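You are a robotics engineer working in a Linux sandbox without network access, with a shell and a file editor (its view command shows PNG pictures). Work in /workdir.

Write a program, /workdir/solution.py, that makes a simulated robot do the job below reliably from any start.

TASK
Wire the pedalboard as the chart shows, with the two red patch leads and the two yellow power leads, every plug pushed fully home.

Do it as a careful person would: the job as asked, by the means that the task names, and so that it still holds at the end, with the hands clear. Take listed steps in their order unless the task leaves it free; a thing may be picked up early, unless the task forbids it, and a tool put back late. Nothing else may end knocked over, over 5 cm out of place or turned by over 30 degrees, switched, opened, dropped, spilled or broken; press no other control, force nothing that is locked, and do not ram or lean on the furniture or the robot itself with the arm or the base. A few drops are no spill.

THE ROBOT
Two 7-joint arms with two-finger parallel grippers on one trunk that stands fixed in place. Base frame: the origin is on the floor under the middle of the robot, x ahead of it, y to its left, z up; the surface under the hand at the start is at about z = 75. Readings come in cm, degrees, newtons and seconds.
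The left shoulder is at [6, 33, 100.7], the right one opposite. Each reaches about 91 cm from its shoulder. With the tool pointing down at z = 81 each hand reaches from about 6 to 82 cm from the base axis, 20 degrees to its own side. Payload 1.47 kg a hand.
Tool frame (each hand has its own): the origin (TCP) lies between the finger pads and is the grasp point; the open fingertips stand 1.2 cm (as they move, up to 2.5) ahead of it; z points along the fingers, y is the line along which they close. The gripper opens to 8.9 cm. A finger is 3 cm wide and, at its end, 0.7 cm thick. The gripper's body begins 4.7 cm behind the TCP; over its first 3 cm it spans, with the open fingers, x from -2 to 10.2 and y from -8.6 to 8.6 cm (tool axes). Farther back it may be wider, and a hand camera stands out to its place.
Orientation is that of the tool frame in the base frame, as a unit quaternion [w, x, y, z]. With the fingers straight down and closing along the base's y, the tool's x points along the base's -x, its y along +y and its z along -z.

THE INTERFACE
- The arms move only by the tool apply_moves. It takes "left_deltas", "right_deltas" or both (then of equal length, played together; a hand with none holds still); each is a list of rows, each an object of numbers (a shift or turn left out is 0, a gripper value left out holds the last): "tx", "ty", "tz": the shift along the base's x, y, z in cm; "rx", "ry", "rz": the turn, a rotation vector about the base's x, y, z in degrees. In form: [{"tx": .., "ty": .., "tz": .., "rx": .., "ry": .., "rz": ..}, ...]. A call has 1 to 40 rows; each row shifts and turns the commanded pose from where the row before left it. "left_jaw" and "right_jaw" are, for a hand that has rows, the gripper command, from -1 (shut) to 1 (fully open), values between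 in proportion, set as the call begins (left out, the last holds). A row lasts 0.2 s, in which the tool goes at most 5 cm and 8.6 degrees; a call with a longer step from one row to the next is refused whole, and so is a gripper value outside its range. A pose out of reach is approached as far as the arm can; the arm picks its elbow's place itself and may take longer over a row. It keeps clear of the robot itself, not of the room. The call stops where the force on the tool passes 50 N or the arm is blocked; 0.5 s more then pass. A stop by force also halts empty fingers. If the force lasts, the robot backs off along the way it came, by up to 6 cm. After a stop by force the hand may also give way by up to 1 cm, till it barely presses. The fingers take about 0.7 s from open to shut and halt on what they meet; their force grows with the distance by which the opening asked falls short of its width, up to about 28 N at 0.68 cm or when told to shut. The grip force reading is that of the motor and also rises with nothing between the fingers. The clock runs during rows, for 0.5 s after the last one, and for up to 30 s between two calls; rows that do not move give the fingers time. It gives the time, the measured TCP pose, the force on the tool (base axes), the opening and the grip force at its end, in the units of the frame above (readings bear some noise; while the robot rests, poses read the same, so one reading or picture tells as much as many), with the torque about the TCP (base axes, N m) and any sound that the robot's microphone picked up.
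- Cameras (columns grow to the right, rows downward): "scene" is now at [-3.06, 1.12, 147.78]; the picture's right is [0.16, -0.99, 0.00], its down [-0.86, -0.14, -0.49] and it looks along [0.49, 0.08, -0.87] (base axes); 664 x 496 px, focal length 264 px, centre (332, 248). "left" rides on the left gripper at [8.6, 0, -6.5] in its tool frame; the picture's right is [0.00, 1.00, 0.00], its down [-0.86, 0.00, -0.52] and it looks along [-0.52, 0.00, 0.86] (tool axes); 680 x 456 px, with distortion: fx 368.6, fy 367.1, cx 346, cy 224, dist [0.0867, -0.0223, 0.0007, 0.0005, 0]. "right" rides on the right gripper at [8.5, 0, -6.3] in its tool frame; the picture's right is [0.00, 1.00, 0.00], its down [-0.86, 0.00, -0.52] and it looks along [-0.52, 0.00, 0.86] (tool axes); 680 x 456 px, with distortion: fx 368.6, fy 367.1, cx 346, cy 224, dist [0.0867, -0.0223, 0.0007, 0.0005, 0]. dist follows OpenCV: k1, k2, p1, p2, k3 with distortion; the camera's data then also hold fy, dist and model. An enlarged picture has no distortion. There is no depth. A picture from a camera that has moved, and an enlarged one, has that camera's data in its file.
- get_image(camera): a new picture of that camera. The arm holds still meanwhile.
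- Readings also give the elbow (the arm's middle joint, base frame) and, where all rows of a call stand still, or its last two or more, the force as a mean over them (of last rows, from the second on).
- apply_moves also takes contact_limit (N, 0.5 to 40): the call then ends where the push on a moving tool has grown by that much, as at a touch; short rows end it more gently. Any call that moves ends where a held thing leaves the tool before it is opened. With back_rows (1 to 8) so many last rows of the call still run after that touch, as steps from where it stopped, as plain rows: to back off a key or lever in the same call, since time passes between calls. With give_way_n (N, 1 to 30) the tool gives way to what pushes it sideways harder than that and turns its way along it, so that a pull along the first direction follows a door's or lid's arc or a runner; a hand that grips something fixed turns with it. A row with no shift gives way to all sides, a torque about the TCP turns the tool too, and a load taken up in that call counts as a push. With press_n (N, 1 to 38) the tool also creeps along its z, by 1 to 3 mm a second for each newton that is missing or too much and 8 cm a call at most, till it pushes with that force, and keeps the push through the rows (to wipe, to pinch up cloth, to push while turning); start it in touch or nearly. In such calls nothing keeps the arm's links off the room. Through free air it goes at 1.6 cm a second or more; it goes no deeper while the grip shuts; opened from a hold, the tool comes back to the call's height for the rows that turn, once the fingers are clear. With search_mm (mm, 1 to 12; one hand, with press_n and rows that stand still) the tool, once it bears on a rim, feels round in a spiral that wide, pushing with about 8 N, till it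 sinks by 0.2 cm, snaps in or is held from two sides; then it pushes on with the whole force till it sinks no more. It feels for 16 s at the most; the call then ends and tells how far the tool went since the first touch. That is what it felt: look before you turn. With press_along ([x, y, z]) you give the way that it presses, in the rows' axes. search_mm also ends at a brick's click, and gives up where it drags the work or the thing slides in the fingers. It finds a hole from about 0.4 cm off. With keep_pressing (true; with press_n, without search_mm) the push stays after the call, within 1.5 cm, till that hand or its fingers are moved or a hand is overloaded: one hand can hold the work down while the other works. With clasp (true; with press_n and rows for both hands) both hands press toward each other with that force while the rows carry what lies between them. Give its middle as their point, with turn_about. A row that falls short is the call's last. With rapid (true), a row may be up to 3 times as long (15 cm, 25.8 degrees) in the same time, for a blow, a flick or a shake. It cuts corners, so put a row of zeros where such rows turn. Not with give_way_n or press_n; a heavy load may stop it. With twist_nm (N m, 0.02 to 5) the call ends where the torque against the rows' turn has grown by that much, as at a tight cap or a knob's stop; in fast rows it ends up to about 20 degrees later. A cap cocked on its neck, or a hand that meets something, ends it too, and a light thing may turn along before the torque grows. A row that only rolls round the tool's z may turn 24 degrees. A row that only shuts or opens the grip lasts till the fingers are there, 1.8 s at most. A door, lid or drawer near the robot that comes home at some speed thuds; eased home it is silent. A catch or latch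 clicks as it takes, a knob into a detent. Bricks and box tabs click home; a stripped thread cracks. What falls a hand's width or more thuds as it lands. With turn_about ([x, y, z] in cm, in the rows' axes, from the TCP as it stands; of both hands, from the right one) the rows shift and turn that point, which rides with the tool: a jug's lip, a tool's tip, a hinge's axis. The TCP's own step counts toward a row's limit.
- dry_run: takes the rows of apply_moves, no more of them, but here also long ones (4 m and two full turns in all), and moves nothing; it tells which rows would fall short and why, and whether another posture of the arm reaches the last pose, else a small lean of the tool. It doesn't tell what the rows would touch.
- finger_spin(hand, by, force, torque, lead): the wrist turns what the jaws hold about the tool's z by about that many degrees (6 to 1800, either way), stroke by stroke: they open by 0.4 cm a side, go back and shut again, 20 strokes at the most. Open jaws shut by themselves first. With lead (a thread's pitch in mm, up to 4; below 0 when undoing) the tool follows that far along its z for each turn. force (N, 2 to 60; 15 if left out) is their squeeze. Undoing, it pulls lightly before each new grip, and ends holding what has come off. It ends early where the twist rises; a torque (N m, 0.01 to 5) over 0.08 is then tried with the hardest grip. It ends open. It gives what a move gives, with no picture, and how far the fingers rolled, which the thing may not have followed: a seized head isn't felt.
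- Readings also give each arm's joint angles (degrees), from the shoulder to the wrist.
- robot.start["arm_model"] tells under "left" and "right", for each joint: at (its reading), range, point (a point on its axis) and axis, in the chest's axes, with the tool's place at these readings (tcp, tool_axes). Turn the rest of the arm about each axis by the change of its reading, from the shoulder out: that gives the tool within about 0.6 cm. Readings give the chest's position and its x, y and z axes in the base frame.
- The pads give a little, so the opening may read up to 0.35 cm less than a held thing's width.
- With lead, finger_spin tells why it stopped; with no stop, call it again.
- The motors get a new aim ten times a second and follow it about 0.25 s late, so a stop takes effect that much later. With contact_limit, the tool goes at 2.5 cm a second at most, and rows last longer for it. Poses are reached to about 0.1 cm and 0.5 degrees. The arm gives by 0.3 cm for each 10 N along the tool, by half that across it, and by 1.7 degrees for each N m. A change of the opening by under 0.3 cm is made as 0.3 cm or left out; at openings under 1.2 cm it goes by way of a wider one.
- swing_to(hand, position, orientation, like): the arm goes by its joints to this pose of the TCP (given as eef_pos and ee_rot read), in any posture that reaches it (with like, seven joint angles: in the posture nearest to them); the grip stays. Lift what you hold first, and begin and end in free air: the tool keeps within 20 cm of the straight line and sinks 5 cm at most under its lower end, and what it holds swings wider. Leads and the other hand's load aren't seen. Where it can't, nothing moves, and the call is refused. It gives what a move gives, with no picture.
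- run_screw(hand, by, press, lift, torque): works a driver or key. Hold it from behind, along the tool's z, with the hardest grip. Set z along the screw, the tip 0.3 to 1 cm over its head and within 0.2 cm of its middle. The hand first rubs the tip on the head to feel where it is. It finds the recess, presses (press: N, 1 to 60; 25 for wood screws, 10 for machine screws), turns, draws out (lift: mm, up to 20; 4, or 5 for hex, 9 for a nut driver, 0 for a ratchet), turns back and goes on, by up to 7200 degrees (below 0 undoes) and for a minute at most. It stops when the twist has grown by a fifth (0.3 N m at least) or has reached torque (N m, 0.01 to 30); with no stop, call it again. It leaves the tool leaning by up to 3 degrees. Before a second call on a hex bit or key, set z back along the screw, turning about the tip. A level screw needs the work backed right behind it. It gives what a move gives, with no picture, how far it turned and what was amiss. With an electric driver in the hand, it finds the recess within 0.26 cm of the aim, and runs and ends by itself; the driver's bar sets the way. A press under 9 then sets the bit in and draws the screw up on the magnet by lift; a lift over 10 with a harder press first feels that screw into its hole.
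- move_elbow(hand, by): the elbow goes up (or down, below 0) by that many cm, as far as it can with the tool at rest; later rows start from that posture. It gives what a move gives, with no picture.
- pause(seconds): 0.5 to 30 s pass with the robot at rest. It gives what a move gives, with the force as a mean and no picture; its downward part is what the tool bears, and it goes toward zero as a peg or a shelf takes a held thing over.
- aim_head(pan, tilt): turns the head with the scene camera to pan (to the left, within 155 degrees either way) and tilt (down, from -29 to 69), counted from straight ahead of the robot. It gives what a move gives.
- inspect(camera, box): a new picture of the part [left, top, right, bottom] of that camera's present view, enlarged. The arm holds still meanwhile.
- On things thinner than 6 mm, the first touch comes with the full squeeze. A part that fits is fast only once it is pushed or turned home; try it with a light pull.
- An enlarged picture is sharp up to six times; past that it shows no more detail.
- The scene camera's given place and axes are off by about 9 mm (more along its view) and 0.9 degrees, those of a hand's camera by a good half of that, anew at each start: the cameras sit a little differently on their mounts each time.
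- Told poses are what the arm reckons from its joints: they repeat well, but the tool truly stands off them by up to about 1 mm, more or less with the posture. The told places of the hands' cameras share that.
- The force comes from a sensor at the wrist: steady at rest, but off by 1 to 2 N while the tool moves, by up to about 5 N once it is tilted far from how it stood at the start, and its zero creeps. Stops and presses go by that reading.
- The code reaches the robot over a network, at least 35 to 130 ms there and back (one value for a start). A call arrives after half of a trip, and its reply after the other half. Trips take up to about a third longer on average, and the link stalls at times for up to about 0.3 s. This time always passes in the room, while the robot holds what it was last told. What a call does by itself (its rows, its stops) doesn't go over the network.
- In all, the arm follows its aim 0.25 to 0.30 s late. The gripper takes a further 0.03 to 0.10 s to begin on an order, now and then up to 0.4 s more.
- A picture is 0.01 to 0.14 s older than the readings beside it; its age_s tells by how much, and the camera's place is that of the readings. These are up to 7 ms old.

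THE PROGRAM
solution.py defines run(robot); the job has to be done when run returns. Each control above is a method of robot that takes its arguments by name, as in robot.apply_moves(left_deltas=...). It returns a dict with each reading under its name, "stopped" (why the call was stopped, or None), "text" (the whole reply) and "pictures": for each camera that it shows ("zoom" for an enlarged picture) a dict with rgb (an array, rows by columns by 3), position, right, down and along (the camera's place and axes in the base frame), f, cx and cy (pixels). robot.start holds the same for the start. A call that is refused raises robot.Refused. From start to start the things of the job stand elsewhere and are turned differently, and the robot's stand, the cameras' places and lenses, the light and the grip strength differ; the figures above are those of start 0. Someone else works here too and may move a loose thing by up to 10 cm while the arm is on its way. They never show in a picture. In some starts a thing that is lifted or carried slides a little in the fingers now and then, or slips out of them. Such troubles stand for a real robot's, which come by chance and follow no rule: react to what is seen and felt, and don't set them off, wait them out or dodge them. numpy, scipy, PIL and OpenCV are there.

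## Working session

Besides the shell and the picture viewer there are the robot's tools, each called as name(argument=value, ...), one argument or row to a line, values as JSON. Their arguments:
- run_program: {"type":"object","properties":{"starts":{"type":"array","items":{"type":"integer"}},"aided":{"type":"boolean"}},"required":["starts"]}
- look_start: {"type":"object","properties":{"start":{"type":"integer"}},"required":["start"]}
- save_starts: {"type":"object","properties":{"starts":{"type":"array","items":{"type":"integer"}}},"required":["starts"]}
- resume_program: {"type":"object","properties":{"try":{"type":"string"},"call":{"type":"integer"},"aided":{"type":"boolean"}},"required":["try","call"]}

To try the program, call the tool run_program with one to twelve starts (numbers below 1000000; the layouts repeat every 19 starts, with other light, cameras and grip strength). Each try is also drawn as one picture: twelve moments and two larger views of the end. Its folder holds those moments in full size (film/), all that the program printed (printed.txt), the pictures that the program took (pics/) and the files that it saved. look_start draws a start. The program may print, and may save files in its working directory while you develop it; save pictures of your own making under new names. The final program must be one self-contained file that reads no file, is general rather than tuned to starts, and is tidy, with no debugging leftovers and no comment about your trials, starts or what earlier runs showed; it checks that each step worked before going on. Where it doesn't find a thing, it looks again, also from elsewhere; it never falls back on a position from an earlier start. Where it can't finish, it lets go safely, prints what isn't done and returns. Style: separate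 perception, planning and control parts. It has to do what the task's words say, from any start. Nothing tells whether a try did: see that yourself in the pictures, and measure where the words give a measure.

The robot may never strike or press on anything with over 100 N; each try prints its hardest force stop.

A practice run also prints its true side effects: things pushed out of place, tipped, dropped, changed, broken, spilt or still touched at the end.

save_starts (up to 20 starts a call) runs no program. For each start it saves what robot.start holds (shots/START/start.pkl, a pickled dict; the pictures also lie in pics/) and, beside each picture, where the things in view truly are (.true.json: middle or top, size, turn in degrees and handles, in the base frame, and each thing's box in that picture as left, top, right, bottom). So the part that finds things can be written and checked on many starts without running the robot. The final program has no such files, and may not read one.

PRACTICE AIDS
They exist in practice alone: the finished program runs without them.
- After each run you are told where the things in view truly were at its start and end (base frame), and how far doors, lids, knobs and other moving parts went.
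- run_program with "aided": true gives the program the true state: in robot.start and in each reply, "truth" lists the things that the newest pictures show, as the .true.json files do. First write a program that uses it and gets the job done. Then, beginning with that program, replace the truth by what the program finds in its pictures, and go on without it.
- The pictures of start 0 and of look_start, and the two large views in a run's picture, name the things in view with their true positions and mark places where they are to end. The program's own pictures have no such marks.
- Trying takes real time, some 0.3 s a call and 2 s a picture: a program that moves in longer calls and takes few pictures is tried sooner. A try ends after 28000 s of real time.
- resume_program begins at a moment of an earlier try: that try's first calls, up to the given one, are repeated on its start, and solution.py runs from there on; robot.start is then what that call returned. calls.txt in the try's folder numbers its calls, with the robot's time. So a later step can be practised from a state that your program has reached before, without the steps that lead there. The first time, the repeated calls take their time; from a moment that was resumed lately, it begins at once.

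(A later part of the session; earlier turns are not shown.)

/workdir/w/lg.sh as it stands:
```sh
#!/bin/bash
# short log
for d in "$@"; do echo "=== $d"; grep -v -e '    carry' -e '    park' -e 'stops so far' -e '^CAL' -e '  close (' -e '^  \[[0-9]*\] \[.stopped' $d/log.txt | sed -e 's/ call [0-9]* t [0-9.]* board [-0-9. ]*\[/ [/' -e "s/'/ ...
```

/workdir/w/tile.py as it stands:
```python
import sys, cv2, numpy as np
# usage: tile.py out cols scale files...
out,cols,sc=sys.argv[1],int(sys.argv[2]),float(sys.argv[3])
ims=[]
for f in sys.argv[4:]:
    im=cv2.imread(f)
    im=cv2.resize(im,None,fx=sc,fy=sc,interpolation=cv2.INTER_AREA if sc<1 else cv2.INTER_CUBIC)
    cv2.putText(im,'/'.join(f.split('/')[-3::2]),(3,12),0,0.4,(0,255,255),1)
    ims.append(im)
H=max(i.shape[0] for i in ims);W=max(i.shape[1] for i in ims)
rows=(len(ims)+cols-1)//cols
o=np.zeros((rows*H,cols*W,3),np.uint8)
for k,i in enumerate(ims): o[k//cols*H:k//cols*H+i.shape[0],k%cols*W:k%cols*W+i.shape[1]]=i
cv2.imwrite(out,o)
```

```bash
cd /workdir; cp -r src w/src_020; cat > w/lgs.sh <<'EOF'
#!/bin/bash
# very short log: no good held/push lines
W=${W:-200} w/lg.sh "$@" | grep -v -e '^  push .* True True' -e '^  held [0-9]* s 0\.[5-9]' -e '^  swing'
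EOF
chmod +x w/lgs.sh; w/lgs.sh runs/020_start115 runs/020_start116 runs/020_start124
```

```text
=== runs/020_start115
SURVEY 1 [r:(10.4,-15.3,115)-(4.9,-12.9,114), r:(9.9,14.1,-103)-(4.0,12.9,-102), y:(22.4,-6.1,89)-(16.4,-6.5,89), y:(10.5,-1.6,-96)-(4.5,-1.9,-94)]
STEP y (10.5,-1.6,-96) right 82/2.4 ->  (20.0,2.0)   c-1.9
SURVEY 2 [r:(10.4,-15.3,116)-(4.9,-12.9,115), r:(9.9,14.1,-103)-(4.1,12.9,-102), y:(19.7,3.2,-106)-(25.8,6.0,166), y:(18.7,-6.4,91)-(20.4,-6.5,82)]
STEP r (9.9,14.1,-103) left -104/2.8 -> chorus IN  @(12.0,29.0)  c0.4
SURVEY 3 [r:chorus IN-(12.6,21.5,71), r:(10.4,-15.3,116)-(4.9,-12.9,114), y:(19.7,3.2,-106)-(25.8,6.0,167), y:(18.7,-6.4,91)-(20.4,-6.5,82)]
STEP r (12.6,21.5,71) left 69/2.8 -> fuzz OUT    c0.6
SURVEY 4 [R1 r:(10.4,-15.3,116)-(4.9,-12.9,114), y:(19.7,3.1,-106)-(25.8,6.0,167), y:(18.7,-6.4,91)-(20.4,-6.6,83)]
STEP r (10.4,-15.3,116) right 114/2.8 -> chorus OUT  @(12.0,-16.6)  c1.2
SURVEY 5 [R1 r:chorus OUT-(12.8,-9.9,-73), y:(19.7,3.2,-106)-(25.8,6.0,167), y:(19.2,-6.6,99)-(20.9,-6.4,84)]
STEP r (12.8,-9.9,-73) right -75/2.8 -> delay IN    c0.6
SURVEY 6 [R1 R2 y:(19.7,3.2,-106)-(25.8,6.0,167), y:(19.2,-6.6,99)-(20.9,-6.4,85)]
STEP y (25.8,6.0,167) left -194/2.4 -> chorus DC+supply 9V (22.0,34.0) @(20.1,6.1)  c5.6
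SURVEY 7 [R1 R2 y:(19.2,-6.6,99)-(20.9,-6.4,84), y:(20.0,19.2,-26)]
  far (20.0,19.2,-26) spot (20.1,6.1) hand (21.9,34.1) trail 15.4 [right -27/2.4 c0.0]
SURVEY 8 [R1 R2 Y2, y:(19.2,-6.6,99)-(21.0,-6.4,84)]
STEP y cable(18.7,-11.5) right 92/1.9 ->  (14.3,-12.6)   c13.7
SURVEY 9 [R1 R2 Y2, y:(18.6,-6.9,109)-(27.9,-19.5,-83)]
STEP y (27.9,-19.5,-83)^ right -84/2.4 -> delay DC+supply 12V (20.0,-36.0) @(18.8,-8.0)  c4.6
  close None
  TROUBLE 305 the plug isnt where it was seen
SURVEY 10 [R1 R2 Y2, y:(18.9,-7.0,112)-(28.0,-18.8,80)]
STEP y (18.9,-7.0,112) right 111/2.4 -> delay DC+supply 12V (8.0,-50.0) @(22.6,-26.1)  c4.4
SURVEY 11 [R1 R2 Y2]
  far None spot (22.6,-26.1) hand (8.0,-50.1) None None
  TROUBLE 341 the pedalboard isnt in view
  PUTDOWN [right]
=== runs/020_start116
SURVEY 1 [r:(10.4,-14.5,106)-(4.6,-12.9,106), r:(4.7,5.4,-104)-(10.6,6.7,-104), y:(24.2,1.5,89)-(18.2,1.1,88), y:(19.0,-6.1,-96)-(25.0,-5.6,-96)]
STEP r (10.6,6.7,-104) left -102/2.8 -> chorus IN  @(12.0,29.0)  c0.3
SURVEY 2 [r:chorus IN-(12.6,21.9,72), r:(10.4,-14.5,106)-(4.6,-12.9,106), y:(24.2,1.5,89)-(18.2,1.1,88), y:(19.1,-6.1,-96)-(25.0,-5.6,-96)]
STEP r (12.6,21.9,72) left 73/2.8 -> fuzz OUT    c0.6
SURVEY 3 [R1 r:(10.4,-14.5,106)-(4.6,-12.9,106), y:(24.2,1.5,88)-(18.2,1.1,88), y:(19.1,-6.1,-96)-(25.0,-5.6,-96)]
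STEP r (10.4,-14.5,106) right 107/2.8 -> chorus OUT  @(12.0,-16.6)  c1.1
SURVEY 4 [R1 r:chorus OUT-(13.1,-9.4,-73), y:(24.2,1.5,88)-(18.2,1.1,89), y:(19.1,-6.1,-96)-(25.0,-5.6,-96)]
STEP r (13.1,-9.4,-73) left -71/2.8 -> delay IN    c0.6
SURVEY 5 [R1 R2 y:(24.2,1.5,89)-(18.2,1.1,88), y:(19.1,-6.1,-96)-(25.0,-5.6,-96)]
STEP y (19.1,-6.1,-96)^ left -95/2.4 -> delay DC+supply 12V (10.0,36.0) @(19.1,9.5)  c8.3
SURVEY 6 [R1 R2 y:(14.1,1.9,81)-(17.9,5.2,81), y:(16.0,9.2,-87)]
  far (16.0,9.2,-87) spot (19.1,9.5) hand (10.2,35.9) trail 28.0 []
SURVEY 7 [R1 R2 y:(15.4,19.5,-86)-(16.2,30.0,162), y:(14.1,1.9,82)-(17.4,4.5,72)]
  far (15.4,19.5,-86) spot (14.2,22.1) hand (12.0,50.0) trail 31.2 [right -85/2.4 c0.2, right 94/2.4 c0.0]
SURVEY 8 [R1 R2 Y1, y:(14.1,1.9,82)-(17.4,4.5,72)]
STEP y (17.4,4.5,72) left 73/2.4 -> chorus DC+supply 9V (12.0,50.0) @(13.4,22.0)  c5.1
SURVEY 9 [R1 R2 Y1]
  far None spot (13.4,22.0) hand (12.1,50.0) None None
SURVEY 10 [R1 R2 Y1]
  far None spot (13.4,22.5) hand (8.0,49.9) None None
SURVEY 11 [R1 R2 Y1]
  far None spot (13.4,22.5) hand (8.0,50.0) None None
SURVEY 12 [R1 R2 Y1]
  far None spot (13.4,22.5) hand (8.0,50.0) None None
SURVEY 13 [R1 R2 Y1, y:chorus DC]
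STEP y chorus DC right 1/2.0 -> chorus DC+supply 9V (10.0,-4.0) @(13.0,23.8)  c12.7
  [332] [heard: pop]
  pull 1.12:-6/1 0.94:-7/1 0.26:0/1 -0.05:-1/0 -0.38:-1/1 -0.60:-1/0 -3.04:-1/0
  TROUBLE 337 stopped in row 15 (right hand): TOUCH
  PUTDOWN [right]
SURVEY 14 [R1 R2 Y1, y:(20.0,-3.3,-44)]
STEP y (20.0,-3.3,-44) right -43/2.4 -> chorus DC+supply 9V (10.0,-4.0) @(14.5,23.6)  c0.8
  TROUBLE 357 stopped in row 8 (right hand): TOUCH
  PUTDOWN [right]
  TROUBLE 358 stopped in row 4 (right hand): TOUCH
  [359] [heard: thud]
SURVEY 15 [R1 R2 Y1, y:(20.5,-1.6,-93)]
STEP y (20.5,-1.6,-93) right -92/2.4 -> chorus DC+supply 9V (10.0,-4.0) @(14.7,23.6)  c3.4
  TROUBLE 376 stopped in row 15 (right hand): TOUCH
  PUTDOWN [right]
SURVEY 16 [R1 R2 Y1, y:(26.5,5.4,-137)]
STEP y (26.5,5.4,-137) left -136/2.4 -> chorus DC+supply 9V (20.0,-4.0) @(16.3,23.8)  c10.6
  TROUBLE 394 stopped in row 26 (left hand): TOUCH
  PUTDOWN [left]
SURVEY 17 [R1 R2 Y1, y:(22.4,-1.4,-176)]
STEP y (22.4,-1.4,-176) right 184/2.4 -> chorus DC+supply 9V (8.0,-4.0) @(15.2,23.1)  c6.1
  TROUBLE 413 stopped in row 8 (right hand): TOUCH
  PUTDOWN [right]
SURVEY 18 [R1 R2 Y1, y:(23.6,-2.8,-154)]
STEP y (23.6,-2.8,-154) left -153/2.4 -> chorus DC+supply 9V (8.0,50.0) @(16.0,23.8)  c1.0
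  TROUBLE 431 stopped in row 8 (left hand): TOUCH
  PUTDOWN [left]
SURVEY 19 [R1 R2 Y1, y:(22.7,-2.2,-154)]
STEP y (22.7,-2.2,-154) left -153/2.4 -> chorus DC+supply 9V (8.0,50.0) @(15.7,24.5)  c9.0
SURVEY 20 [R1 R2 Y1]
  far None spot (15.7,24.5) hand (8.1,49.9) None None
SURVEY 21 [R1 R2 Y1]
  far None spot (15.7,24.5) hand (8.0,49.9) None None
SURVEY 22 [R1 R2 Y1]
  far None spot (15.7,24.5) hand (8.0,50.0) None None
SURVEY 23 [R1 R2 Y1]
  far None spot (15.7,24.5) hand (8.0,50.0) None None
SURVEY 24 [R1 R2 Y1, y:chorus DC]
STEP y chorus DC right 1/2.0 -> chorus DC+supply 9V (20.0,-4.0) @(14.5,23.4)  c34.8
  [502] [heard: pop]
  pull 1.16:-5/1 0.86:-6/1 0.17:0/0 -0.14:0/0 -0.35:0/0 -0.67:0/0 -3.05:0/0
  TROUBLE 507 stopped in row 15 (right hand): TOUCH
  PUTDOWN [right]
END real 1306 s
=== runs/020_start124
SURVEY 1 [r:(6.6,-11.4,93)-(12.6,-11.5,93), r:(11.7,15.6,-92)-(5.6,15.6,-91), y:(8.7,1.7,-117)-(14.1,4.3,-118), y:(21.7,-6.3,90)-(15.8,-6.5,90)]
STEP y (14.1,4.3,-118) left -115/2.4 ->  (21.0,4.0)   c-3.6
SURVEY 2 [r:(6.6,-11.5,93)-(12.6,-11.5,93), r:(5.9,15.6,-90), y:(20.2,4.2,-127)-(9.0,0.2,-116), y:(21.7,-6.3,90)-(15.8,-6.5,90)]
STEP r (6.6,-11.5,93) left 96/2.8 -> delay IN  @(12.0,16.6)  c4.4
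SURVEY 3 [r:delay IN-(14.4,12.4,76), r:(5.9,15.6,-90), y:(19.0,3.0,-123)-(9.0,0.2,-116), y:(21.7,-6.2,90)-(15.8,-6.4,91)]
STEP r (14.4,12.4,76)^ left 79/2.8 -> chorus OUT    c2.9
  push chorus OUT True False n 17 peak 17.1 end(u,v,h) [-2.7  -0.01 -0.  ]
SURVEY 4 [R2 r:(6.0,15.5,-90)-(11.0,15.2,-88), y:(17.0,2.1,-111)-(9.1,0.2,-114), y:(21.7,-6.2,90)-(15.8,-6.4,91)]
STEP r chorus OUT left 3/2.4 -> chorus OUT   RESEAT c-20.0
SURVEY 5 [R2 r:(5.9,15.5,-92)-(11.0,15.2,-88), y:(17.0,2.1,-111)-(9.1,0.1,-115), y:(21.7,-6.2,90)-(15.8,-6.5,90)]
STEP r (11.0,15.2,-88)^ left -85/2.8 -> chorus IN  @(12.0,29.0)  c2.4
  TROUBLE 168 stopped in row 4 (left hand): the held thing left the tool
  PUTDOWN [left]
SURVEY 6 [R2 r:(7.5,16.0,-101), y:(21.7,-6.2,91)-(15.8,-6.5,90), y:(10.0,0.5,-104)]
STEP r (7.5,16.0,-101)^ left -98/2.8 -> chorus IN  @(12.0,29.0)  c14.4
SURVEY 7 [r:chorus IN-(10.6,18.0,72), R2 y:(15.8,-6.5,89)-(21.7,-6.2,90), y:(10.1,0.6,-105)-(11.6,2.2,-91)]
STEP r (10.6,18.0,72)^ left 76/2.8 -> fuzz OUT    c2.3
  close None
  TROUBLE 220 the plug isnt where it was seen
SURVEY 8 [r:chorus IN-(10.6,18.0,72), R2 y:(21.7,-6.2,90)-(15.8,-6.4,91), y:(10.0,0.6,-105)-(11.6,2.2,-90)]
STEP r (10.6,18.0,72)^ left 76/2.8 -> fuzz OUT    c6.3
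  close None
  held 4 s 0.30 dtip [-0.74  0.14] pitch 3.9 off [3. 0.] w 1.32 truth-prior [-1.25 -0.05 -0.1 ] tilt 90 yaw 1
  push fuzz OUT True False n 15 peak 12.6 end(u,v,h) [-2.53  0.05 -0.05]
SURVEY 9 [r:chorus IN-(5.9,14.8,0), R2 y:(21.9,-6.4,89)-(15.9,-6.6,91), y:(10.2,0.6,-104)-(11.7,2.2,-87)]
STEP r chorus IN left 3/2.4 -> chorus IN  @(12.0,29.0)  c27.3
  [281] [heard: pop]
  pull 3.03:-8/1 2.85:-9/1 2.54:-9/1 2.25:-9/0 1.67:-3/1 1.36:-3/1 0.95:-0/1 0.64:-0/1 0.31:-0/0 0.04:-0/0 -0.30:-0/0 -0.57:-0/0 -2.95:-1/0
SURVEY 10 [r:chorus IN-(13.6,18.9,67), R2 y:(21.9,-6.4,90)-(15.9,-6.6,90), y:(10.5,0.5,-89)-(12.3,1.7,-69)]
STEP r (13.6,18.9,67)^ left 70/2.8 -> fuzz OUT    c2.5
SURVEY 11 [R1 R2 y:(21.9,-6.4,90)-(15.9,-6.7,89), y:(10.6,0.7,-86)]
STEP y (15.9,-6.7,89) right 93/2.4 -> delay DC+supply 12V (22.0,-34.0) @(21.9,-6.0)  c0.0
SURVEY 12 [R1 R2 y:(22.9,-6.1,86), y:(10.6,0.7,-86)]
  far (22.9,-6.1,86) spot (21.9,-6.0) hand (22.1,-34.0) trail 28.5 [left 89/2.4 c0.4, left -90/2.4 c0.0]
SURVEY 13 [R1 R2 Y1, y:(10.5,0.7,-86)]
STEP y (10.5,0.7,-86) left -83/1.8 -> chorus DC+supply 9V (26.0,46.0) @(17.6,19.3)  c14.4
  TROUBLE 434 stopped in row 11 (left hand): TOUCH
SURVEY 14 [R1 R2 Y1, y:(10.5,0.7,-85)]
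STEP y (10.5,0.7,-85) right -82/1.8 -> chorus DC+supply 9V (22.0,-50.0) @(16.9,-22.5)  c17.1
  TROUBLE 450 stopped in row 11 (right hand): TOUCH
SURVEY 15 [R1 R2 Y1, y:(10.5,0.7,-85)]
STEP y (10.5,0.7,-85) left -81/1.8 -> chorus DC+supply 9V (26.0,46.0) @(17.7,19.3)  c20.1
  TROUBLE 465 stopped in row 11 (left hand): TOUCH
END real 977 s
```

```bash
cd /workdir && python3 w/tile.py /tmp/t.png 3 0.6 runs/020_start115/sv0[1-2].jpg runs/020_start115/sv0[5-9].jpg runs/020_start115/sv1*.jpg && python3 w/tile.py /tmp/t2.png 3 0.6 runs/020_start116/sv0[5-9].jpg runs/020_start116/sv1[3-6].jpg && python3 w/tile.py /tmp/t3.png 3 0.6 runs/020_start124/sv0[1-9].jpg runs/020_start124/sv1[035].jpg
```

```text
(no output)
```

View /tmp/t.png

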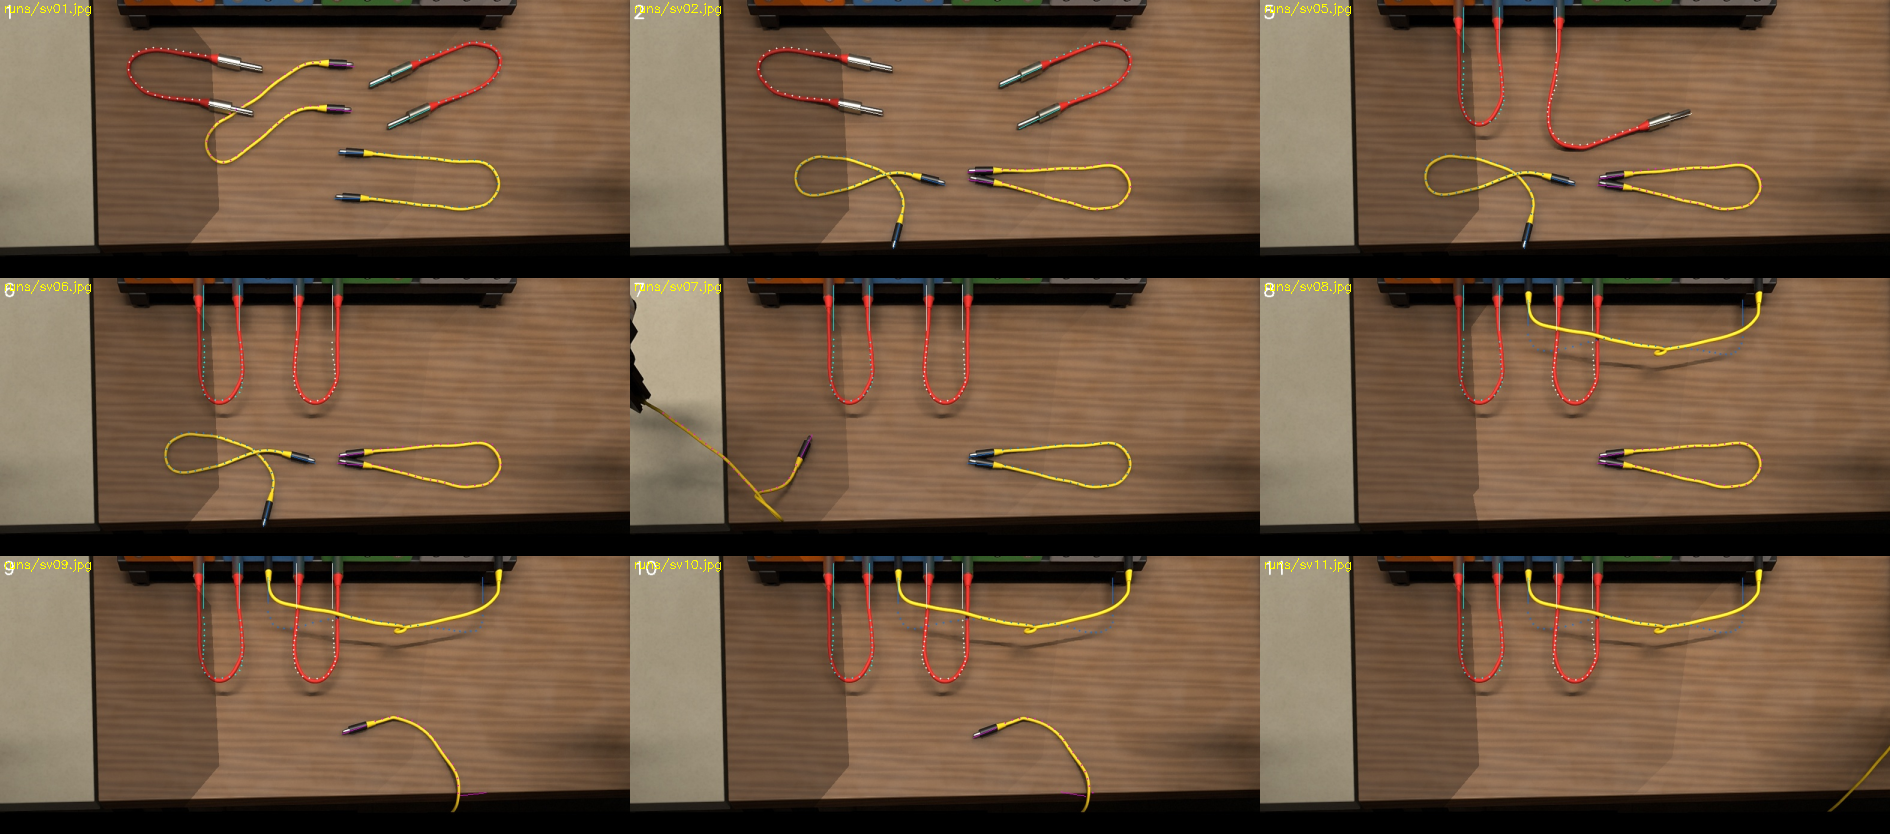

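View /tmp/t2.png

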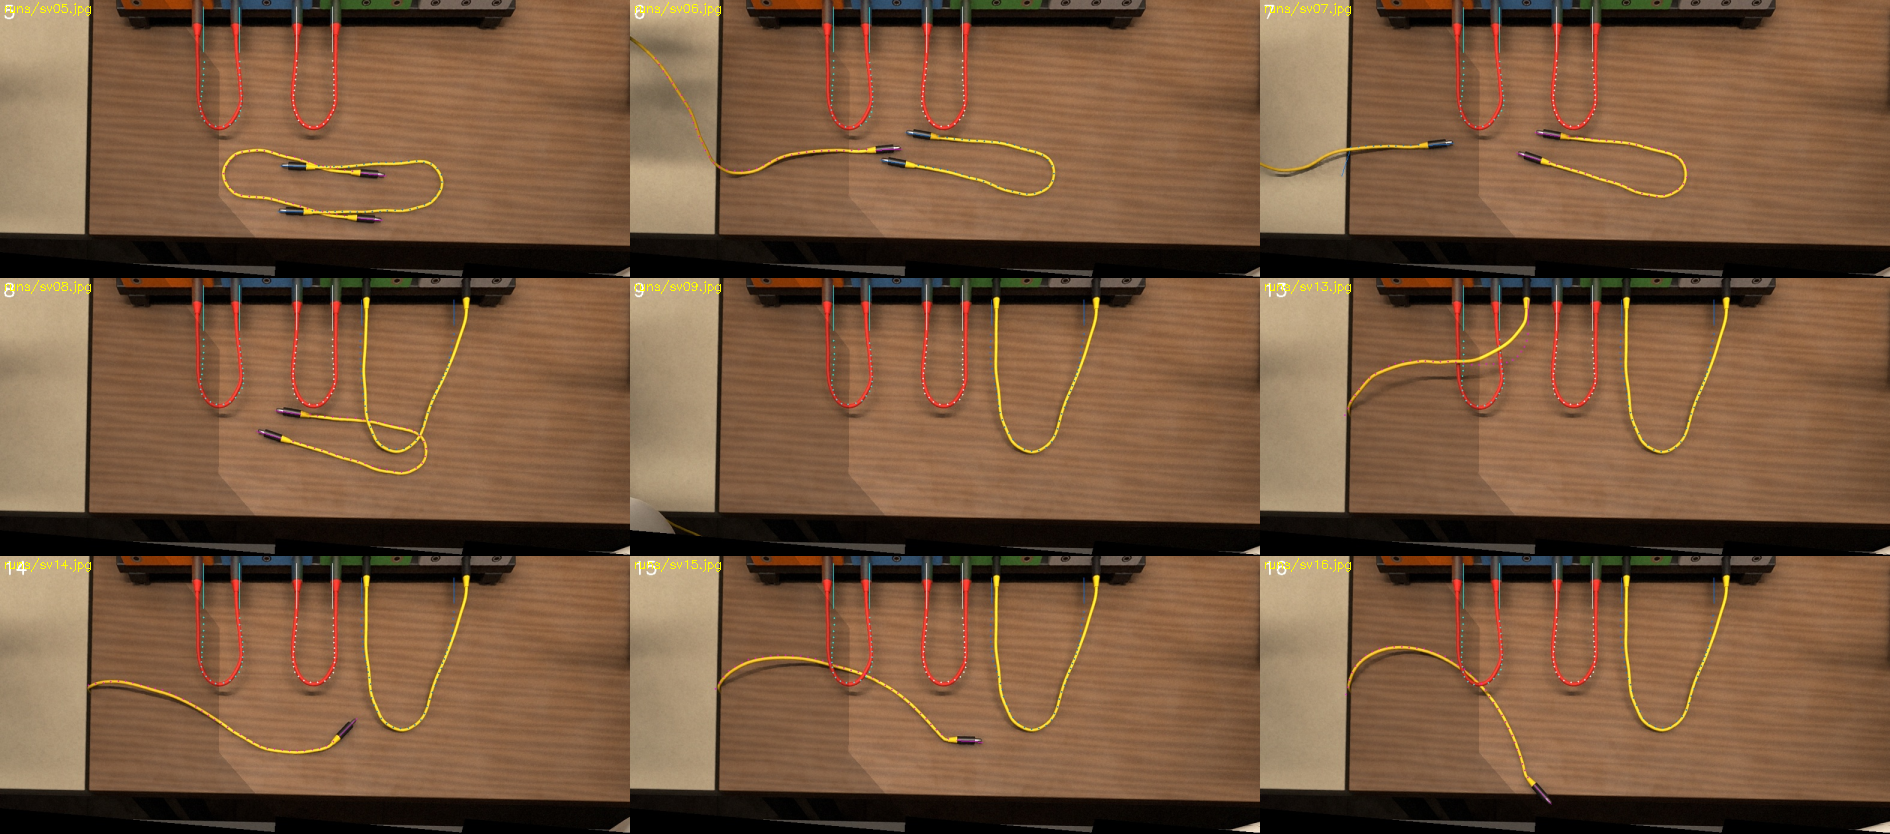

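View /tmp/t3.png

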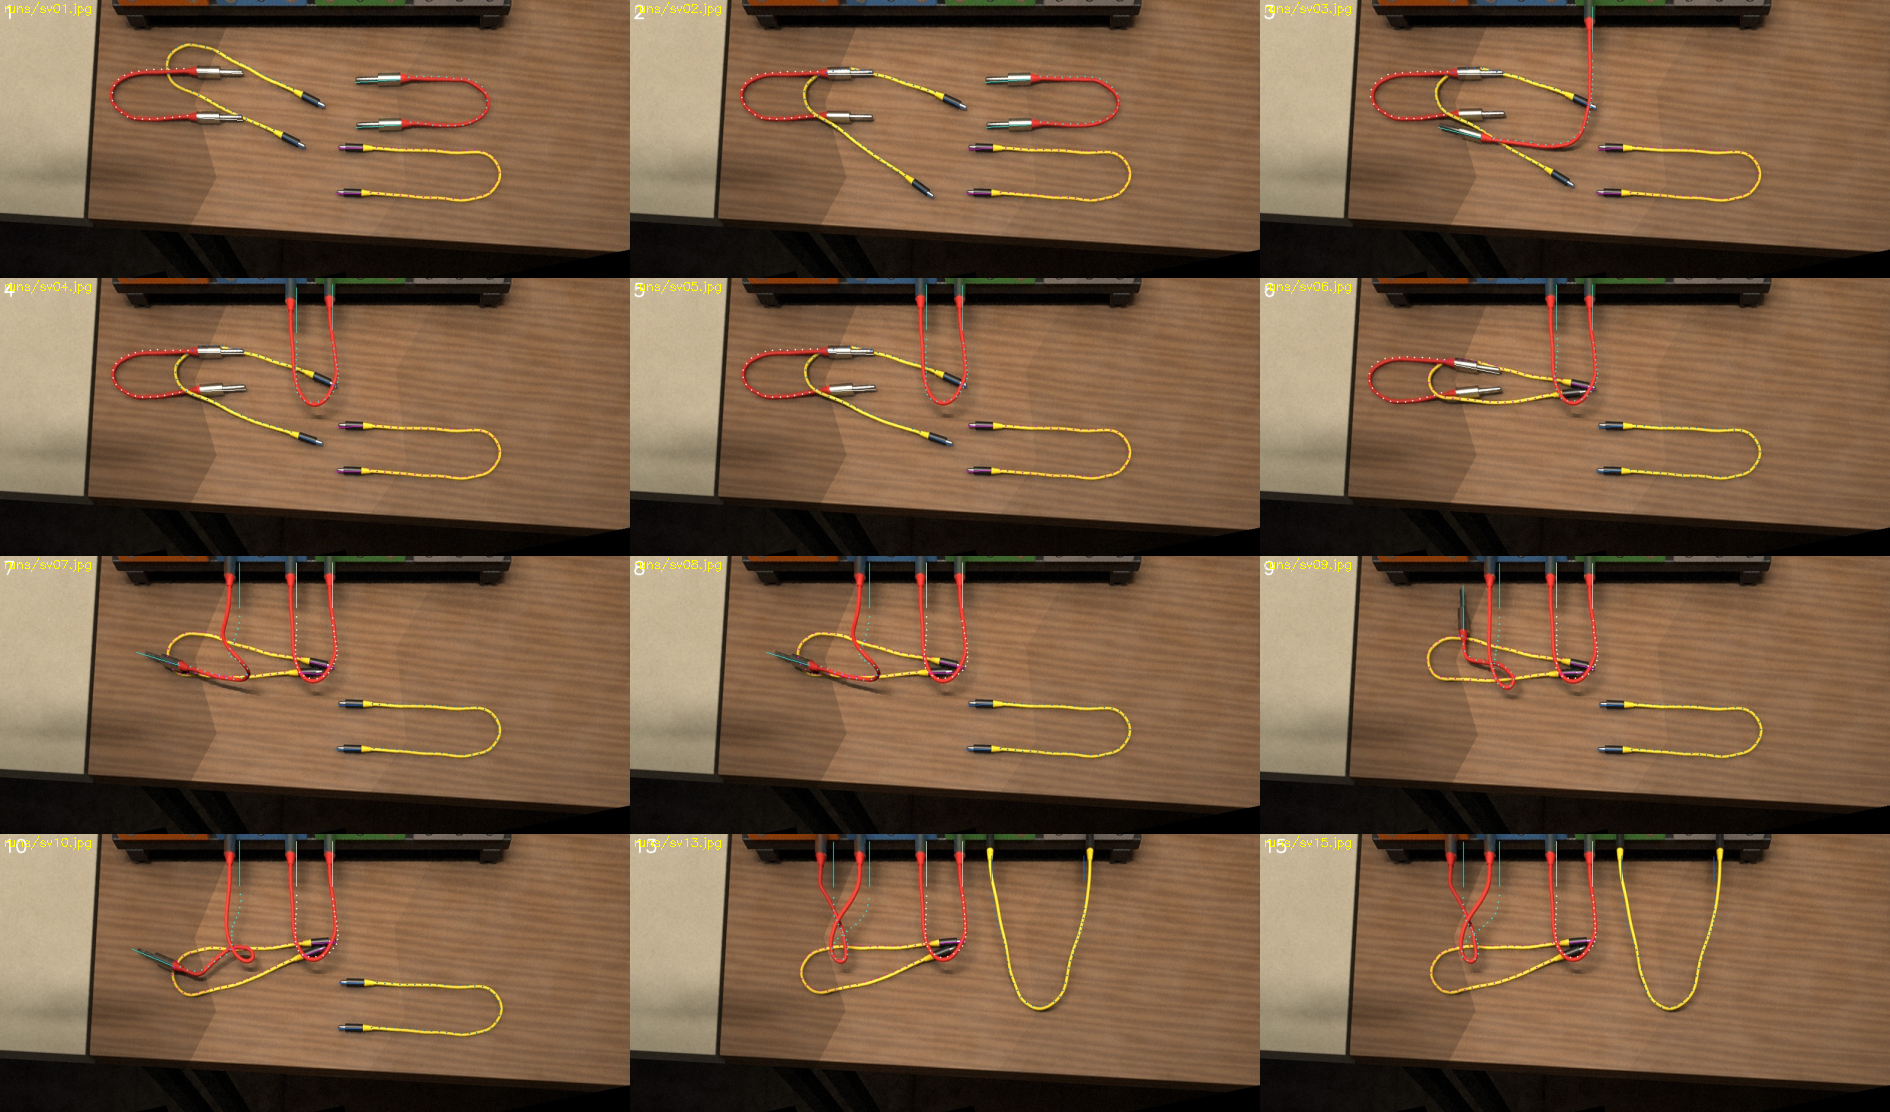

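```bash
cd /workdir && W=170 w/lgs.sh runs/020_start11[78] runs/020_start12[235679] runs/020_start130 | grep -v -e '^SURVEY' -e '^END' -e '^STEP r .* c[0-3]\.[0-9]$'
```

```text
=== runs/020_start117
STEP y (10.6,2.5,73) left -105/2.4 ->  (20.0,-6.0)   c-0.1
STEP r (12.0,-17.4,73)^ left 74/2.8 -> chorus OUT  @(12.0,-16.6)  c10.4
STEP y (18.8,-2.9,108) right 109/2.4 -> delay DC+supply 12V (16.0,-40.0) @(9.8,-12.7)  c5.9
  far (10.9,-13.4,63) spot (9.8,-12.7) hand (16.2,-40.0) trail 27.7 [left 64/2.4 c0.0, left -115/2.4 c0.0]
STEP y (17.5,3.9,-56) right -56/1.8 -> chorus DC+supply 9V (16.0,-50.0) @(15.6,-22.0)  c11.0
  far (18.8,-21.2,80) spot (15.6,-22.0) hand (16.2,-50.1) trail 29.6 [left 81/2.4 c0.1, left -98/2.4 c0.0]
=== runs/020_start118
STEP y (11.1,3.8,89) left -93/2.4 ->  (20.0,-3.0)   c-1.0
STEP r (10.3,-11.9,100) right 96/2.8 -> chorus OUT  @(12.0,-16.6)  c4.7
STEP y (21.3,5.7,-83) left -86/2.1 -> delay DC+supply 12V (20.0,48.0) @(18.6,20.0)  c9.9
  far (18.9,17.5,-73) spot (18.6,20.0) hand (19.9,47.9) trail 31.0 [right -77/2.4 c0.1, right 102/2.4 c0.0]
STEP y (17.7,2.0,116) left 112/2.4 -> chorus DC+supply 9V (22.0,50.0) @(13.2,23.4)  c7.5
  far (14.5,22.7,-58) spot (13.2,23.4) hand (22.1,49.9) trail 28.9 [right -62/2.4 c0.6, right 117/2.4 c0.6]
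=== runs/020_start122
  close None
  TROUBLE 82 the plug isnt where it was seen
STEP r (12.1,27.4,66)^ left 68/2.8 -> fuzz OUT    c7.1
  close None
  TROUBLE 98 stopped in row 1 (left hand): the force on the tool passed its limit at 50 N (the readings are from after the stop)
  TROUBLE 114 the fingers shut to 1.15 cm
STEP r (11.9,24.4,75)^ left 77/2.8 -> fuzz OUT    c6.9
  TROUBLE 150 stopped in row 1 (left hand): the held thing left the tool
  trace -0.58:0/0 -0.25:-0/0 0.03:0/0 0.25:2/2 0.65:-0/2 0.90:-0/1 1.12:4/3 1.26:6/2 1.61:3/1 1.78:5/1 1.96:10/3 1.97:12/1 2.07:14/3 2.08:16/2 2.12:16/0 3.36:-0/0
STEP r fuzz OUT left 1/2.4 -> fuzz OUT   RESEAT c-20.0
STEP r (11.2,-19.7,91) right 92/2.8 -> chorus OUT  @(12.0,-16.6)  c4.5
STEP y (20.9,13.2,-115) right -114/2.4 -> chorus DC+supply 9V (26.0,-20.0) @(17.0,6.5)  c10.1
  TROUBLE 272 the fingers shut to 0.0 cm
STEP y cable(18.1,-11.8) left -71/1.9 ->  (14.2,-13.1)   c11.8
STEP y (15.4,-8.4,104) right 105/2.4 -> delay DC+supply 12V (10.0,-38.0) @(22.7,-13.1)  c0.4
  far (24.7,-10.7,114) spot (22.7,-13.1) hand (9.9,-37.9) trail 31.5 [left 116/2.4 c2.1, left -63/2.4 c0.0]
  TROUBLE 320 the fingers shut to 0.0 cm
  far (24.1,-11.1,112) spot (22.7,-13.1) hand (10.0,-37.9) trail 30.9 [left 113/2.4 c1.9, left -66/2.4 c0.0]
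STEP y (15.5,10.7,-116) left -115/1.8 -> chorus DC+supply 9V (14.0,40.0) @(20.8,12.8)  c8.5
  far (22.2,13.3,-95) spot (20.8,12.8) hand (14.0,39.9) trail 28.5 [right -94/2.4 c0.6, right 85/2.4 c0.0]
  TROUBLE 401 the fingers shut to 0.0 cm
  far (21.7,13.3,-97) spot (20.8,12.8) hand (14.0,39.9) trail 28.3 [right -96/2.4 c0.7, right 83/2.4 c0.0]
=== runs/020_start123
STEP r (9.1,-2.7,96) right 95/2.8 -> delay IN  @(12.0,-21.4)  c6.7
STEP y (10.5,-11.6,111) right 111/2.4 -> delay DC+supply 12V (8.0,-40.0) @(16.3,-13.2)  c0.2
  far (17.3,-13.7,104) spot (16.3,-13.2) hand (8.0,-40.1) trail 28.6 [left 103/2.4 c1.1, left -76/2.4 c0.1]
STEP y (20.5,16.2,-83) left -84/1.8 -> chorus DC+supply 9V (8.0,46.0) @(20.0,20.7)  c4.4
  far None spot (20.0,20.7) hand (8.1,45.9) None None
  far (6.9,35.1,-32) spot (18.5,24.1) hand (8.0,50.0) trail 15.3 []
  far (15.4,15.6,58) spot (13.1,22.8) hand (26.0,-2.1) trail 21.2 []
  far (9.8,20.1,-87) spot (13.8,22.6) hand (8.0,50.0) trail 30.5 [right -88/2.4 c1.4, right 91/2.4 c1.4]
=== runs/020_start125
STEP r (11.0,12.8,-100) left -94/2.8 -> fuzz OUT  @(12.0,33.8)  c4.6
STEP y (17.4,-0.4,57) right 63/2.4 -> delay DC+supply 12V (12.0,-24.0) @(21.6,2.3)  c2.1
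  far (21.8,3.2,98) spot (21.6,2.3) hand (12.0,-23.9) trail 29.5 [left 104/2.4 c1.2, left -75/2.4 c0.0]
STEP y (12.6,20.0,-117) left -111/2.4 -> chorus DC+supply 9V (8.0,48.0) @(17.8,21.8)  c0.0
  far (18.9,22.5,-100) spot (17.8,21.8) hand (8.0,48.1) trail 28.3 [right -94/2.4 c0.6, right 85/2.4 c0.0]
=== runs/020_start126
STEP y (14.1,3.6,89) left -89/2.4 ->  (20.0,6.0)   c-2.6
STEP r (10.0,-7.5,81)^ right 82/2.8 -> delay IN  @(12.0,-21.4)  c7.0
STEP y (19.9,5.2,105) right 106/2.4 -> delay DC+supply 12V (24.0,-34.0) @(13.5,-8.1)  c5.1
  far (15.4,-10.0,57) spot (13.5,-8.1) hand (24.0,-34.0) trail 26.1 [left 58/2.4 c0.0, left -121/2.4 c0.0]
STEP y cable(17.8,26.2) left -82/1.9 ->  (13.2,26.4)   c13.3
STEP y (17.0,20.1,-122) left -121/1.8 -> chorus DC+supply 9V (10.0,44.0) @(19.3,17.6)  c10.9
  far (19.9,17.8,-99) spot (19.3,17.6) hand (10.0,44.0) trail 28.5 [right -98/2.4 c1.7, right 81/2.4 c1.7]
  [347] [the right tool went since the first touch: [0.56, -0.02, -0.02], heard: snap, stopped in row 2 (right hand): it sank and bears again, or is held from two sides
=== runs/020_start127
STEP y (13.9,2.5,105) right 107/2.4 ->  (22.0,3.0)   c-3.5
STEP y (18.6,18.0,-98) left -97/2.1 -> delay DC+supply 12V (22.0,46.0) @(21.8,18.0)  c4.3
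  far (22.6,16.9,-87) spot (21.8,18.0) hand (22.0,46.0) trail 29.7 [right -86/2.4 c0.3, right 93/2.4 c0.0]
STEP y (10.7,4.2,98) right 99/2.4 -> chorus DC+supply 9V (14.0,-24.0) @(21.5,3.0)  c4.5
  far (21.6,4.3,123) spot (21.5,3.0) hand (14.0,-23.9) trail 29.8 [left 124/2.4 c3.0, left -55/2.4 c0.0]
=== runs/020_start129
STEP r (9.9,-9.4,104) right 107/2.8 -> chorus OUT  @(12.0,-16.6)  c9.3
STEP y (14.5,-14.9,90) right 93/2.4 -> delay DC+supply 12V (20.0,-42.0) @(20.5,-14.0)  c0.0
  far (21.6,-14.2,91) spot (20.5,-14.0) hand (20.1,-41.9) trail 28.3 [left 94/2.4 c0.6, left -85/2.4 c0.0]
STEP y (20.9,12.6,-76) right -73/2.4 -> chorus DC+supply 9V (26.0,-20.0) @(17.3,6.6)  c5.1
  far (17.0,6.0,54) spot (17.3,6.6) hand (26.1,-20.1) trail 28.2 [left 56/2.4 c0.0, left -123/2.4 c0.0]
=== runs/020_start130
  TROUBLE 32 the hands cameras dont agree on the sockets
  TROUBLE 62 the hands cameras dont agree on the sockets
STEP y (17.3,-4.1,88) left -93/2.4 ->  (22.0,-3.0)   c-4.3
STEP y (11.5,-4.6,78) right 76/2.4 -> delay DC+supply 12V (14.0,-30.0) @(22.1,-3.2)  c0.0
  far (22.6,-3.5,113) spot (22.1,-3.2) hand (14.1,-30.1) trail 28.5 [left 111/2.4 c1.7, left -68/2.4 c0.0]
  [340] [the right tool went since the first touch: [0.78, 0.1, -0.04], heard: snap, stopped in row 2 (right hand): it sank and bears again, or is held from two sides
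STEP y (18.4,14.8,-96) left -99/2.4 -> chorus DC+supply 9V (10.0,40.0) @(23.1,15.2)  c0.1
  far (23.9,14.6,-108) spot (23.1,15.2) hand (9.9,40.0) trail 29.6 [right -111/2.4 c1.7, right 68/2.4 c0.0]
```

```bash
cd /workdir && python3 w/tile.py /tmp/t.png 4 0.45 runs/020_start117/sv0[12679].jpg runs/020_start117/sv10.jpg runs/020_start118/sv0[1267].jpg runs/020_start118/sv0[89].jpg runs/020_start126/sv0[1267].jpg runs/020_start127/sv0[1267].jpg
```

```text
(no output)
```

View /tmp/t.png

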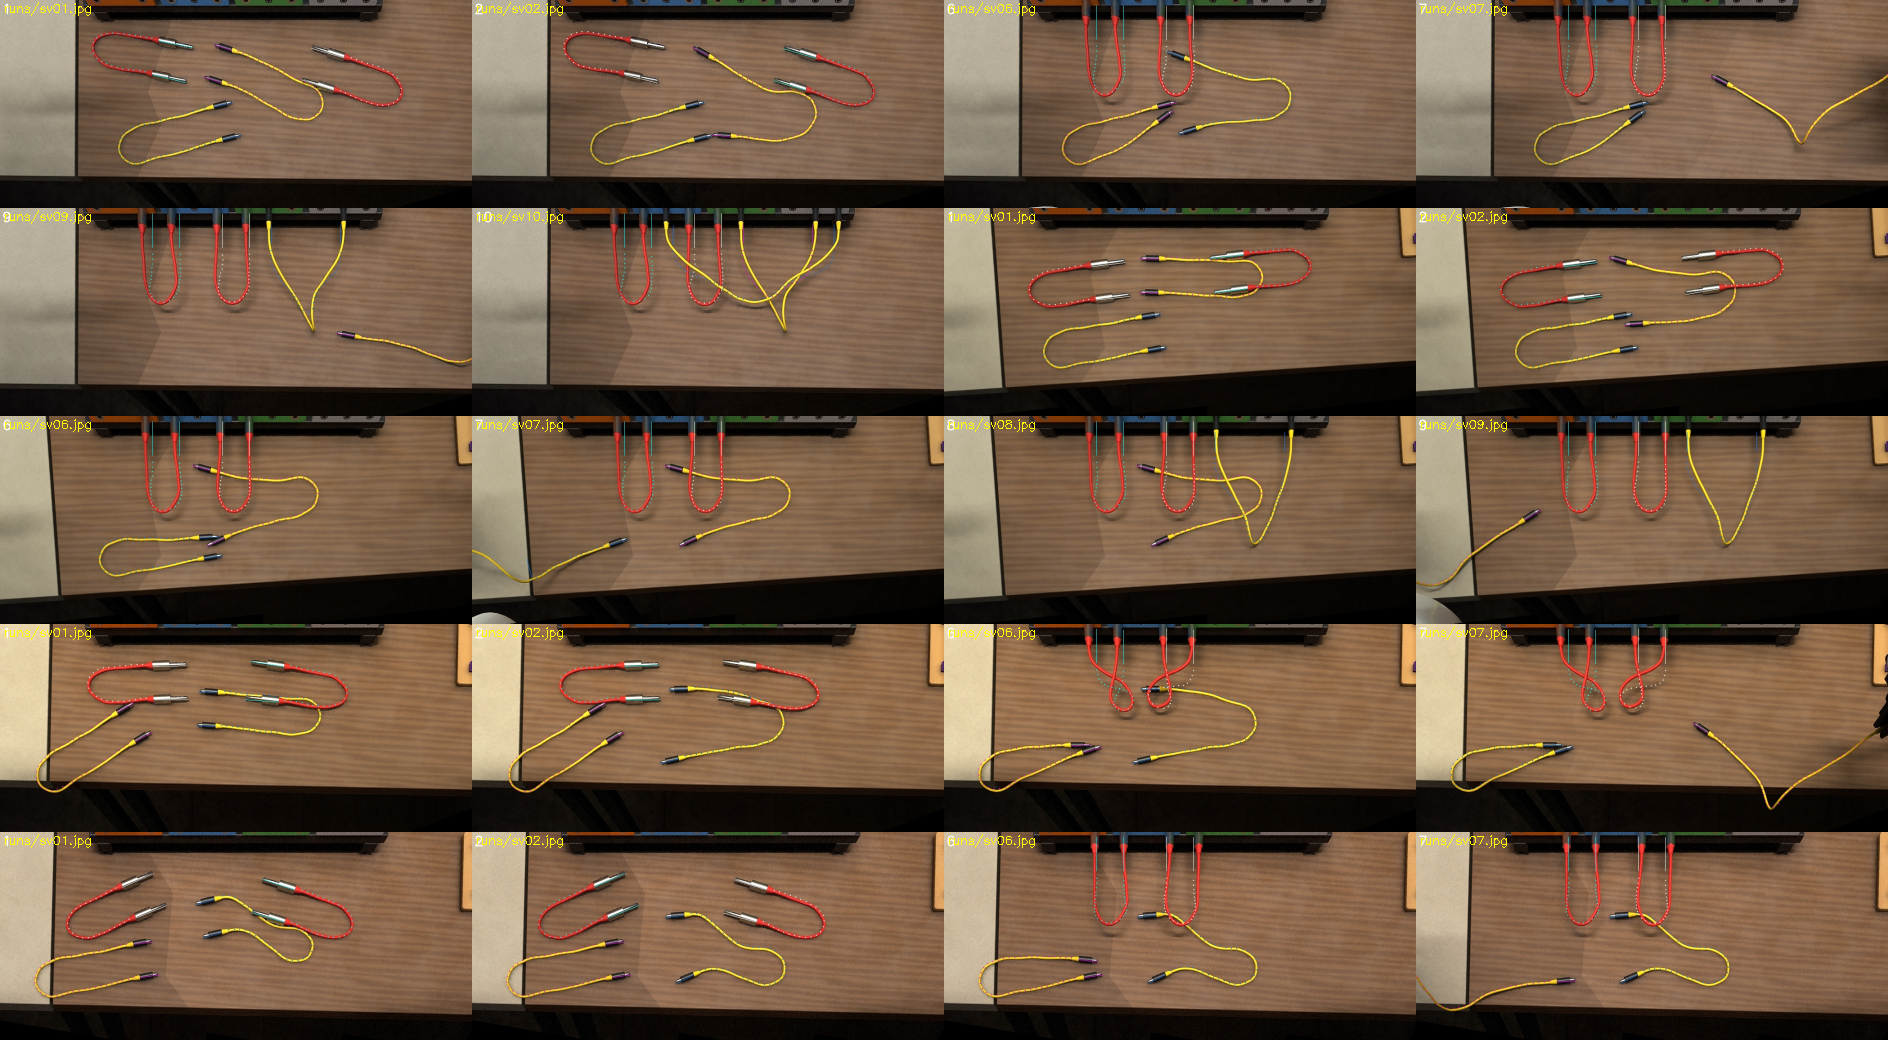

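```bash
cd /workdir && grep -h -e CAL -e 'SURVEY 1 ' runs/020_start122/log.txt runs/020_start130/log.txt | cut -c1-260; grep -v -e '    park' runs/020_start122/log.txt | sed -n 3,40p | cut -c1-220; python3 w/tile.py /tmp/t.png 4 0.45 runs/020_start122/sv0[2-9].jpg runs/020_start122/sv1[0-5].jpg; ls runs/020_start122/pics | head -70 | tr '\n' ' '
```

```text
CAL [-0.26  0.19  0.85 -0.66  0.22  0.26] [ 0.02 -0.2  -0.38 -0.61 -0.    0.23] [ 0.01 -0.18  1.13  0.58  0.08  0.44]
SURVEY 1 call 38 t 49.2 board 47.38 9.45 1.25 ['r:(5.2,-19.8,91)-(11.2,-19.7,91)', 'r:(9.4,16.9,-98)-(3.4,16.2,-98)', 'y:(21.0,13.2,-115)-(15.5,10.7,-116)', 'y:(20.8,-6.7,87)-(14.7,-7.1,89)'] {}
CAL [-0.47  0.02 -0.72 -0.01 -0.13 -0.02] [-0.25  0.05 -0.65  0.25  0.53 -0.53] [ 1.14 -0.17 -2.81  1.03 -0.05 -0.53]
SURVEY 1 call 99 t 139.3 board 56.97 -9.29 -2.36 ['r:(5.0,-13.0,107)-(10.7,-14.6,104)', 'r:(10.8,7.9,-86)-(4.7,8.5,-84)', 'y:(23.7,14.7,-91)-(17.7,14.8,-92)', 'y:(11.3,-4.7,87)-(17.3,-4.1,88)'] {}
STEP r (9.4,16.9,-98) left -97/2.5 -> chorus IN  @(12.0,29.0)  c2.9
  close (9.4,16.9,-96)
  held 1 s 0.68 dtip [ 0.12 -0.07] pitch -0.1 off [2. 5.] w 1.34 truth-prior [-0.16  0.08  0.22] tilt 90 yaw -0
  push chorus IN True True n 18 peak 15.5 end(u,v,h) [-3.07  0.11 -0.07] | 0.58:0/2 0.88:0/2 1.08:3/1 1.22:6/1 1.60:3/2 1.84:7/3 1.92:10/2 2.02:14/4 2.05:15/2 2.05:16/1 2.56:9/3 2.88:9/1 3.07:13/3 3.07:2/8
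SURVEY 2 call 78 t 140.7 board 47.38 9.45 1.25 ['r:chorus IN-(12.1,27.4,66)', 'r:(5.2,-19.8,91)-(11.2,-19.7,91)', 'y:(21.0,13.2,-115)-(15.5,10.7,-116)', 'y:(20.7,-6.7,87)-(14.7,-7.0,89)'] {'chorus IN': -0.1}
STEP r (12.1,27.4,66)^ left 68/2.8 -> fuzz OUT    c3.1
  close None
  TROUBLE 82 the plug isn't where it was seen
SURVEY 3 call 90 t 161.6 board 47.38 9.45 1.25 ['r:chorus IN-(12.1,27.4,66)', 'r:(5.2,-19.8,91)-(11.2,-19.7,91)', 'y:(21.0,13.2,-115)-(15.5,10.7,-116)', 'y:(20.7,-6.7,87)-(14.7,-7.0,89)'] {'chorus IN': -0.1}
STEP r (12.1,27.4,66)^ left 68/2.8 -> fuzz OUT    c7.1
  close None
  [98] ['stops so far: 1, the hardest at 50 N', 'stopped in row 1 (left hand): the force on the tool passed its limit at 50 N (the readings are from after the stop); the commanded pose is now the measured one']
  TROUBLE 98 stopped in row 1 (left hand): the force on the tool passed its limit at 50 N (the readings are from after the stop); the commanded pose is now the measured one
  [99] ['stops so far: 1, the hardest at 50 N']
  [100] ['stops so far: 1, the hardest at 50 N']
  [101] ['stops so far: 1, the hardest at 50 N']
  [102] ['stops so far: 1, the hardest at 50 N']
  [103] ['stops so far: 1, the hardest at 50 N']
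SURVEY 4 call 106 t 191.3 board 47.38 9.45 1.25 ['r:chorus IN-(12.0,24.5,76)', 'r:(5.2,-19.8,91)-(11.2,-19.7,91)', 'y:(21.0,13.2,-115)-(15.5,10.7,-116)', 'y:(20.7,-6.7,87)-(14.7,-7.0,89)'] {'chorus IN': -0.1}
STEP r (12.0,24.5,76)^ left 77/2.8 -> fuzz OUT    c2.9
  [108] ['stops so far: 1, the hardest at 50 N']
  [109] ['stops so far: 1, the hardest at 50 N']
  close (12.4,24.1,73)
  [111] ['stops so far: 1, the hardest at 50 N']
  [112] ['stops so far: 1, the hardest at 50 N']
  [113] ['stops so far: 1, the hardest at 50 N']
  [114] ['stops so far: 1, the hardest at 50 N']
  TROUBLE 114 the fingers shut to 1.15 cm
  [115] ['stops so far: 1, the hardest at 50 N']
  [116] ['stops so far: 1, the hardest at 50 N']
  [117] ['stops so far: 1, the hardest at 50 N']
  [118] ['stops so far: 1, the hardest at 50 N']
  [119] ['stops so far: 1, the hardest at 50 N']
SURVEY 5 call 122 t 221.7 board 47.38 9.45 1.25 ['r:chorus IN-(11.9,24.4,75)', 'r:(5.2,-19.8,91)-(11.2,-19.7,91)', 'y:(21.0,13.2,-115)-(15.5,10.7,-116)', 'y:(20.7,-6.7,87)-(14.7,-7.1,89)'] {'chorus IN': -0.1}
STEP r (11.9,24.4,75)^ left 77/2.8 -> fuzz OUT    c6.9
  [124] ['stops so far: 1, the hardest at 50 N']
  [125] ['stops so far: 1, the hardest at 50 N']
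  close (12.3,23.9,73)
000_left.json 000_left.png 000_right.json 000_right.png 000_scene.json 000_scene.png 004_scene.json 004_scene.png 005_zoom.json 005_zoom.png 006_zoom.json 006_zoom.png 007_zoom.json 007_zoom.png 010_left.json 010_left.png 012_left.json 012_left.png 014_left.json 014_left.png 017_left.json 017_left.png 019_left.json 019_left.png 021_left.json 021_left.png 026_right.json 026_right.png 028_right.json 028_right.png 030_right.json 030_right.png 033_right.json 033_right.png 035_right.json 035_right.png 037_right.json 037_right.png 040_zoom.json 040_zoom.png 041_zoom.json 041_zoom.png 042_scene.json 042_scene.png 043_zoom.json 043_zoom.png 044_zoom.json 044_zoom.png 045_zoom.json 045_zoom.png 050_left.json 050_left.png 061_zoom.json 061_zoom.png 092_zoom.json 092_zoom.png 093_zoom.json 093_zoom.png 094_zoom.json 094_zoom.png 099_left.json 099_left.png 106_zoom.json 106_zoom.png 107_zoom.json 107_zoom.png 108_zoom.json 108_zoom.png 113_left.json 113_left.png 
```

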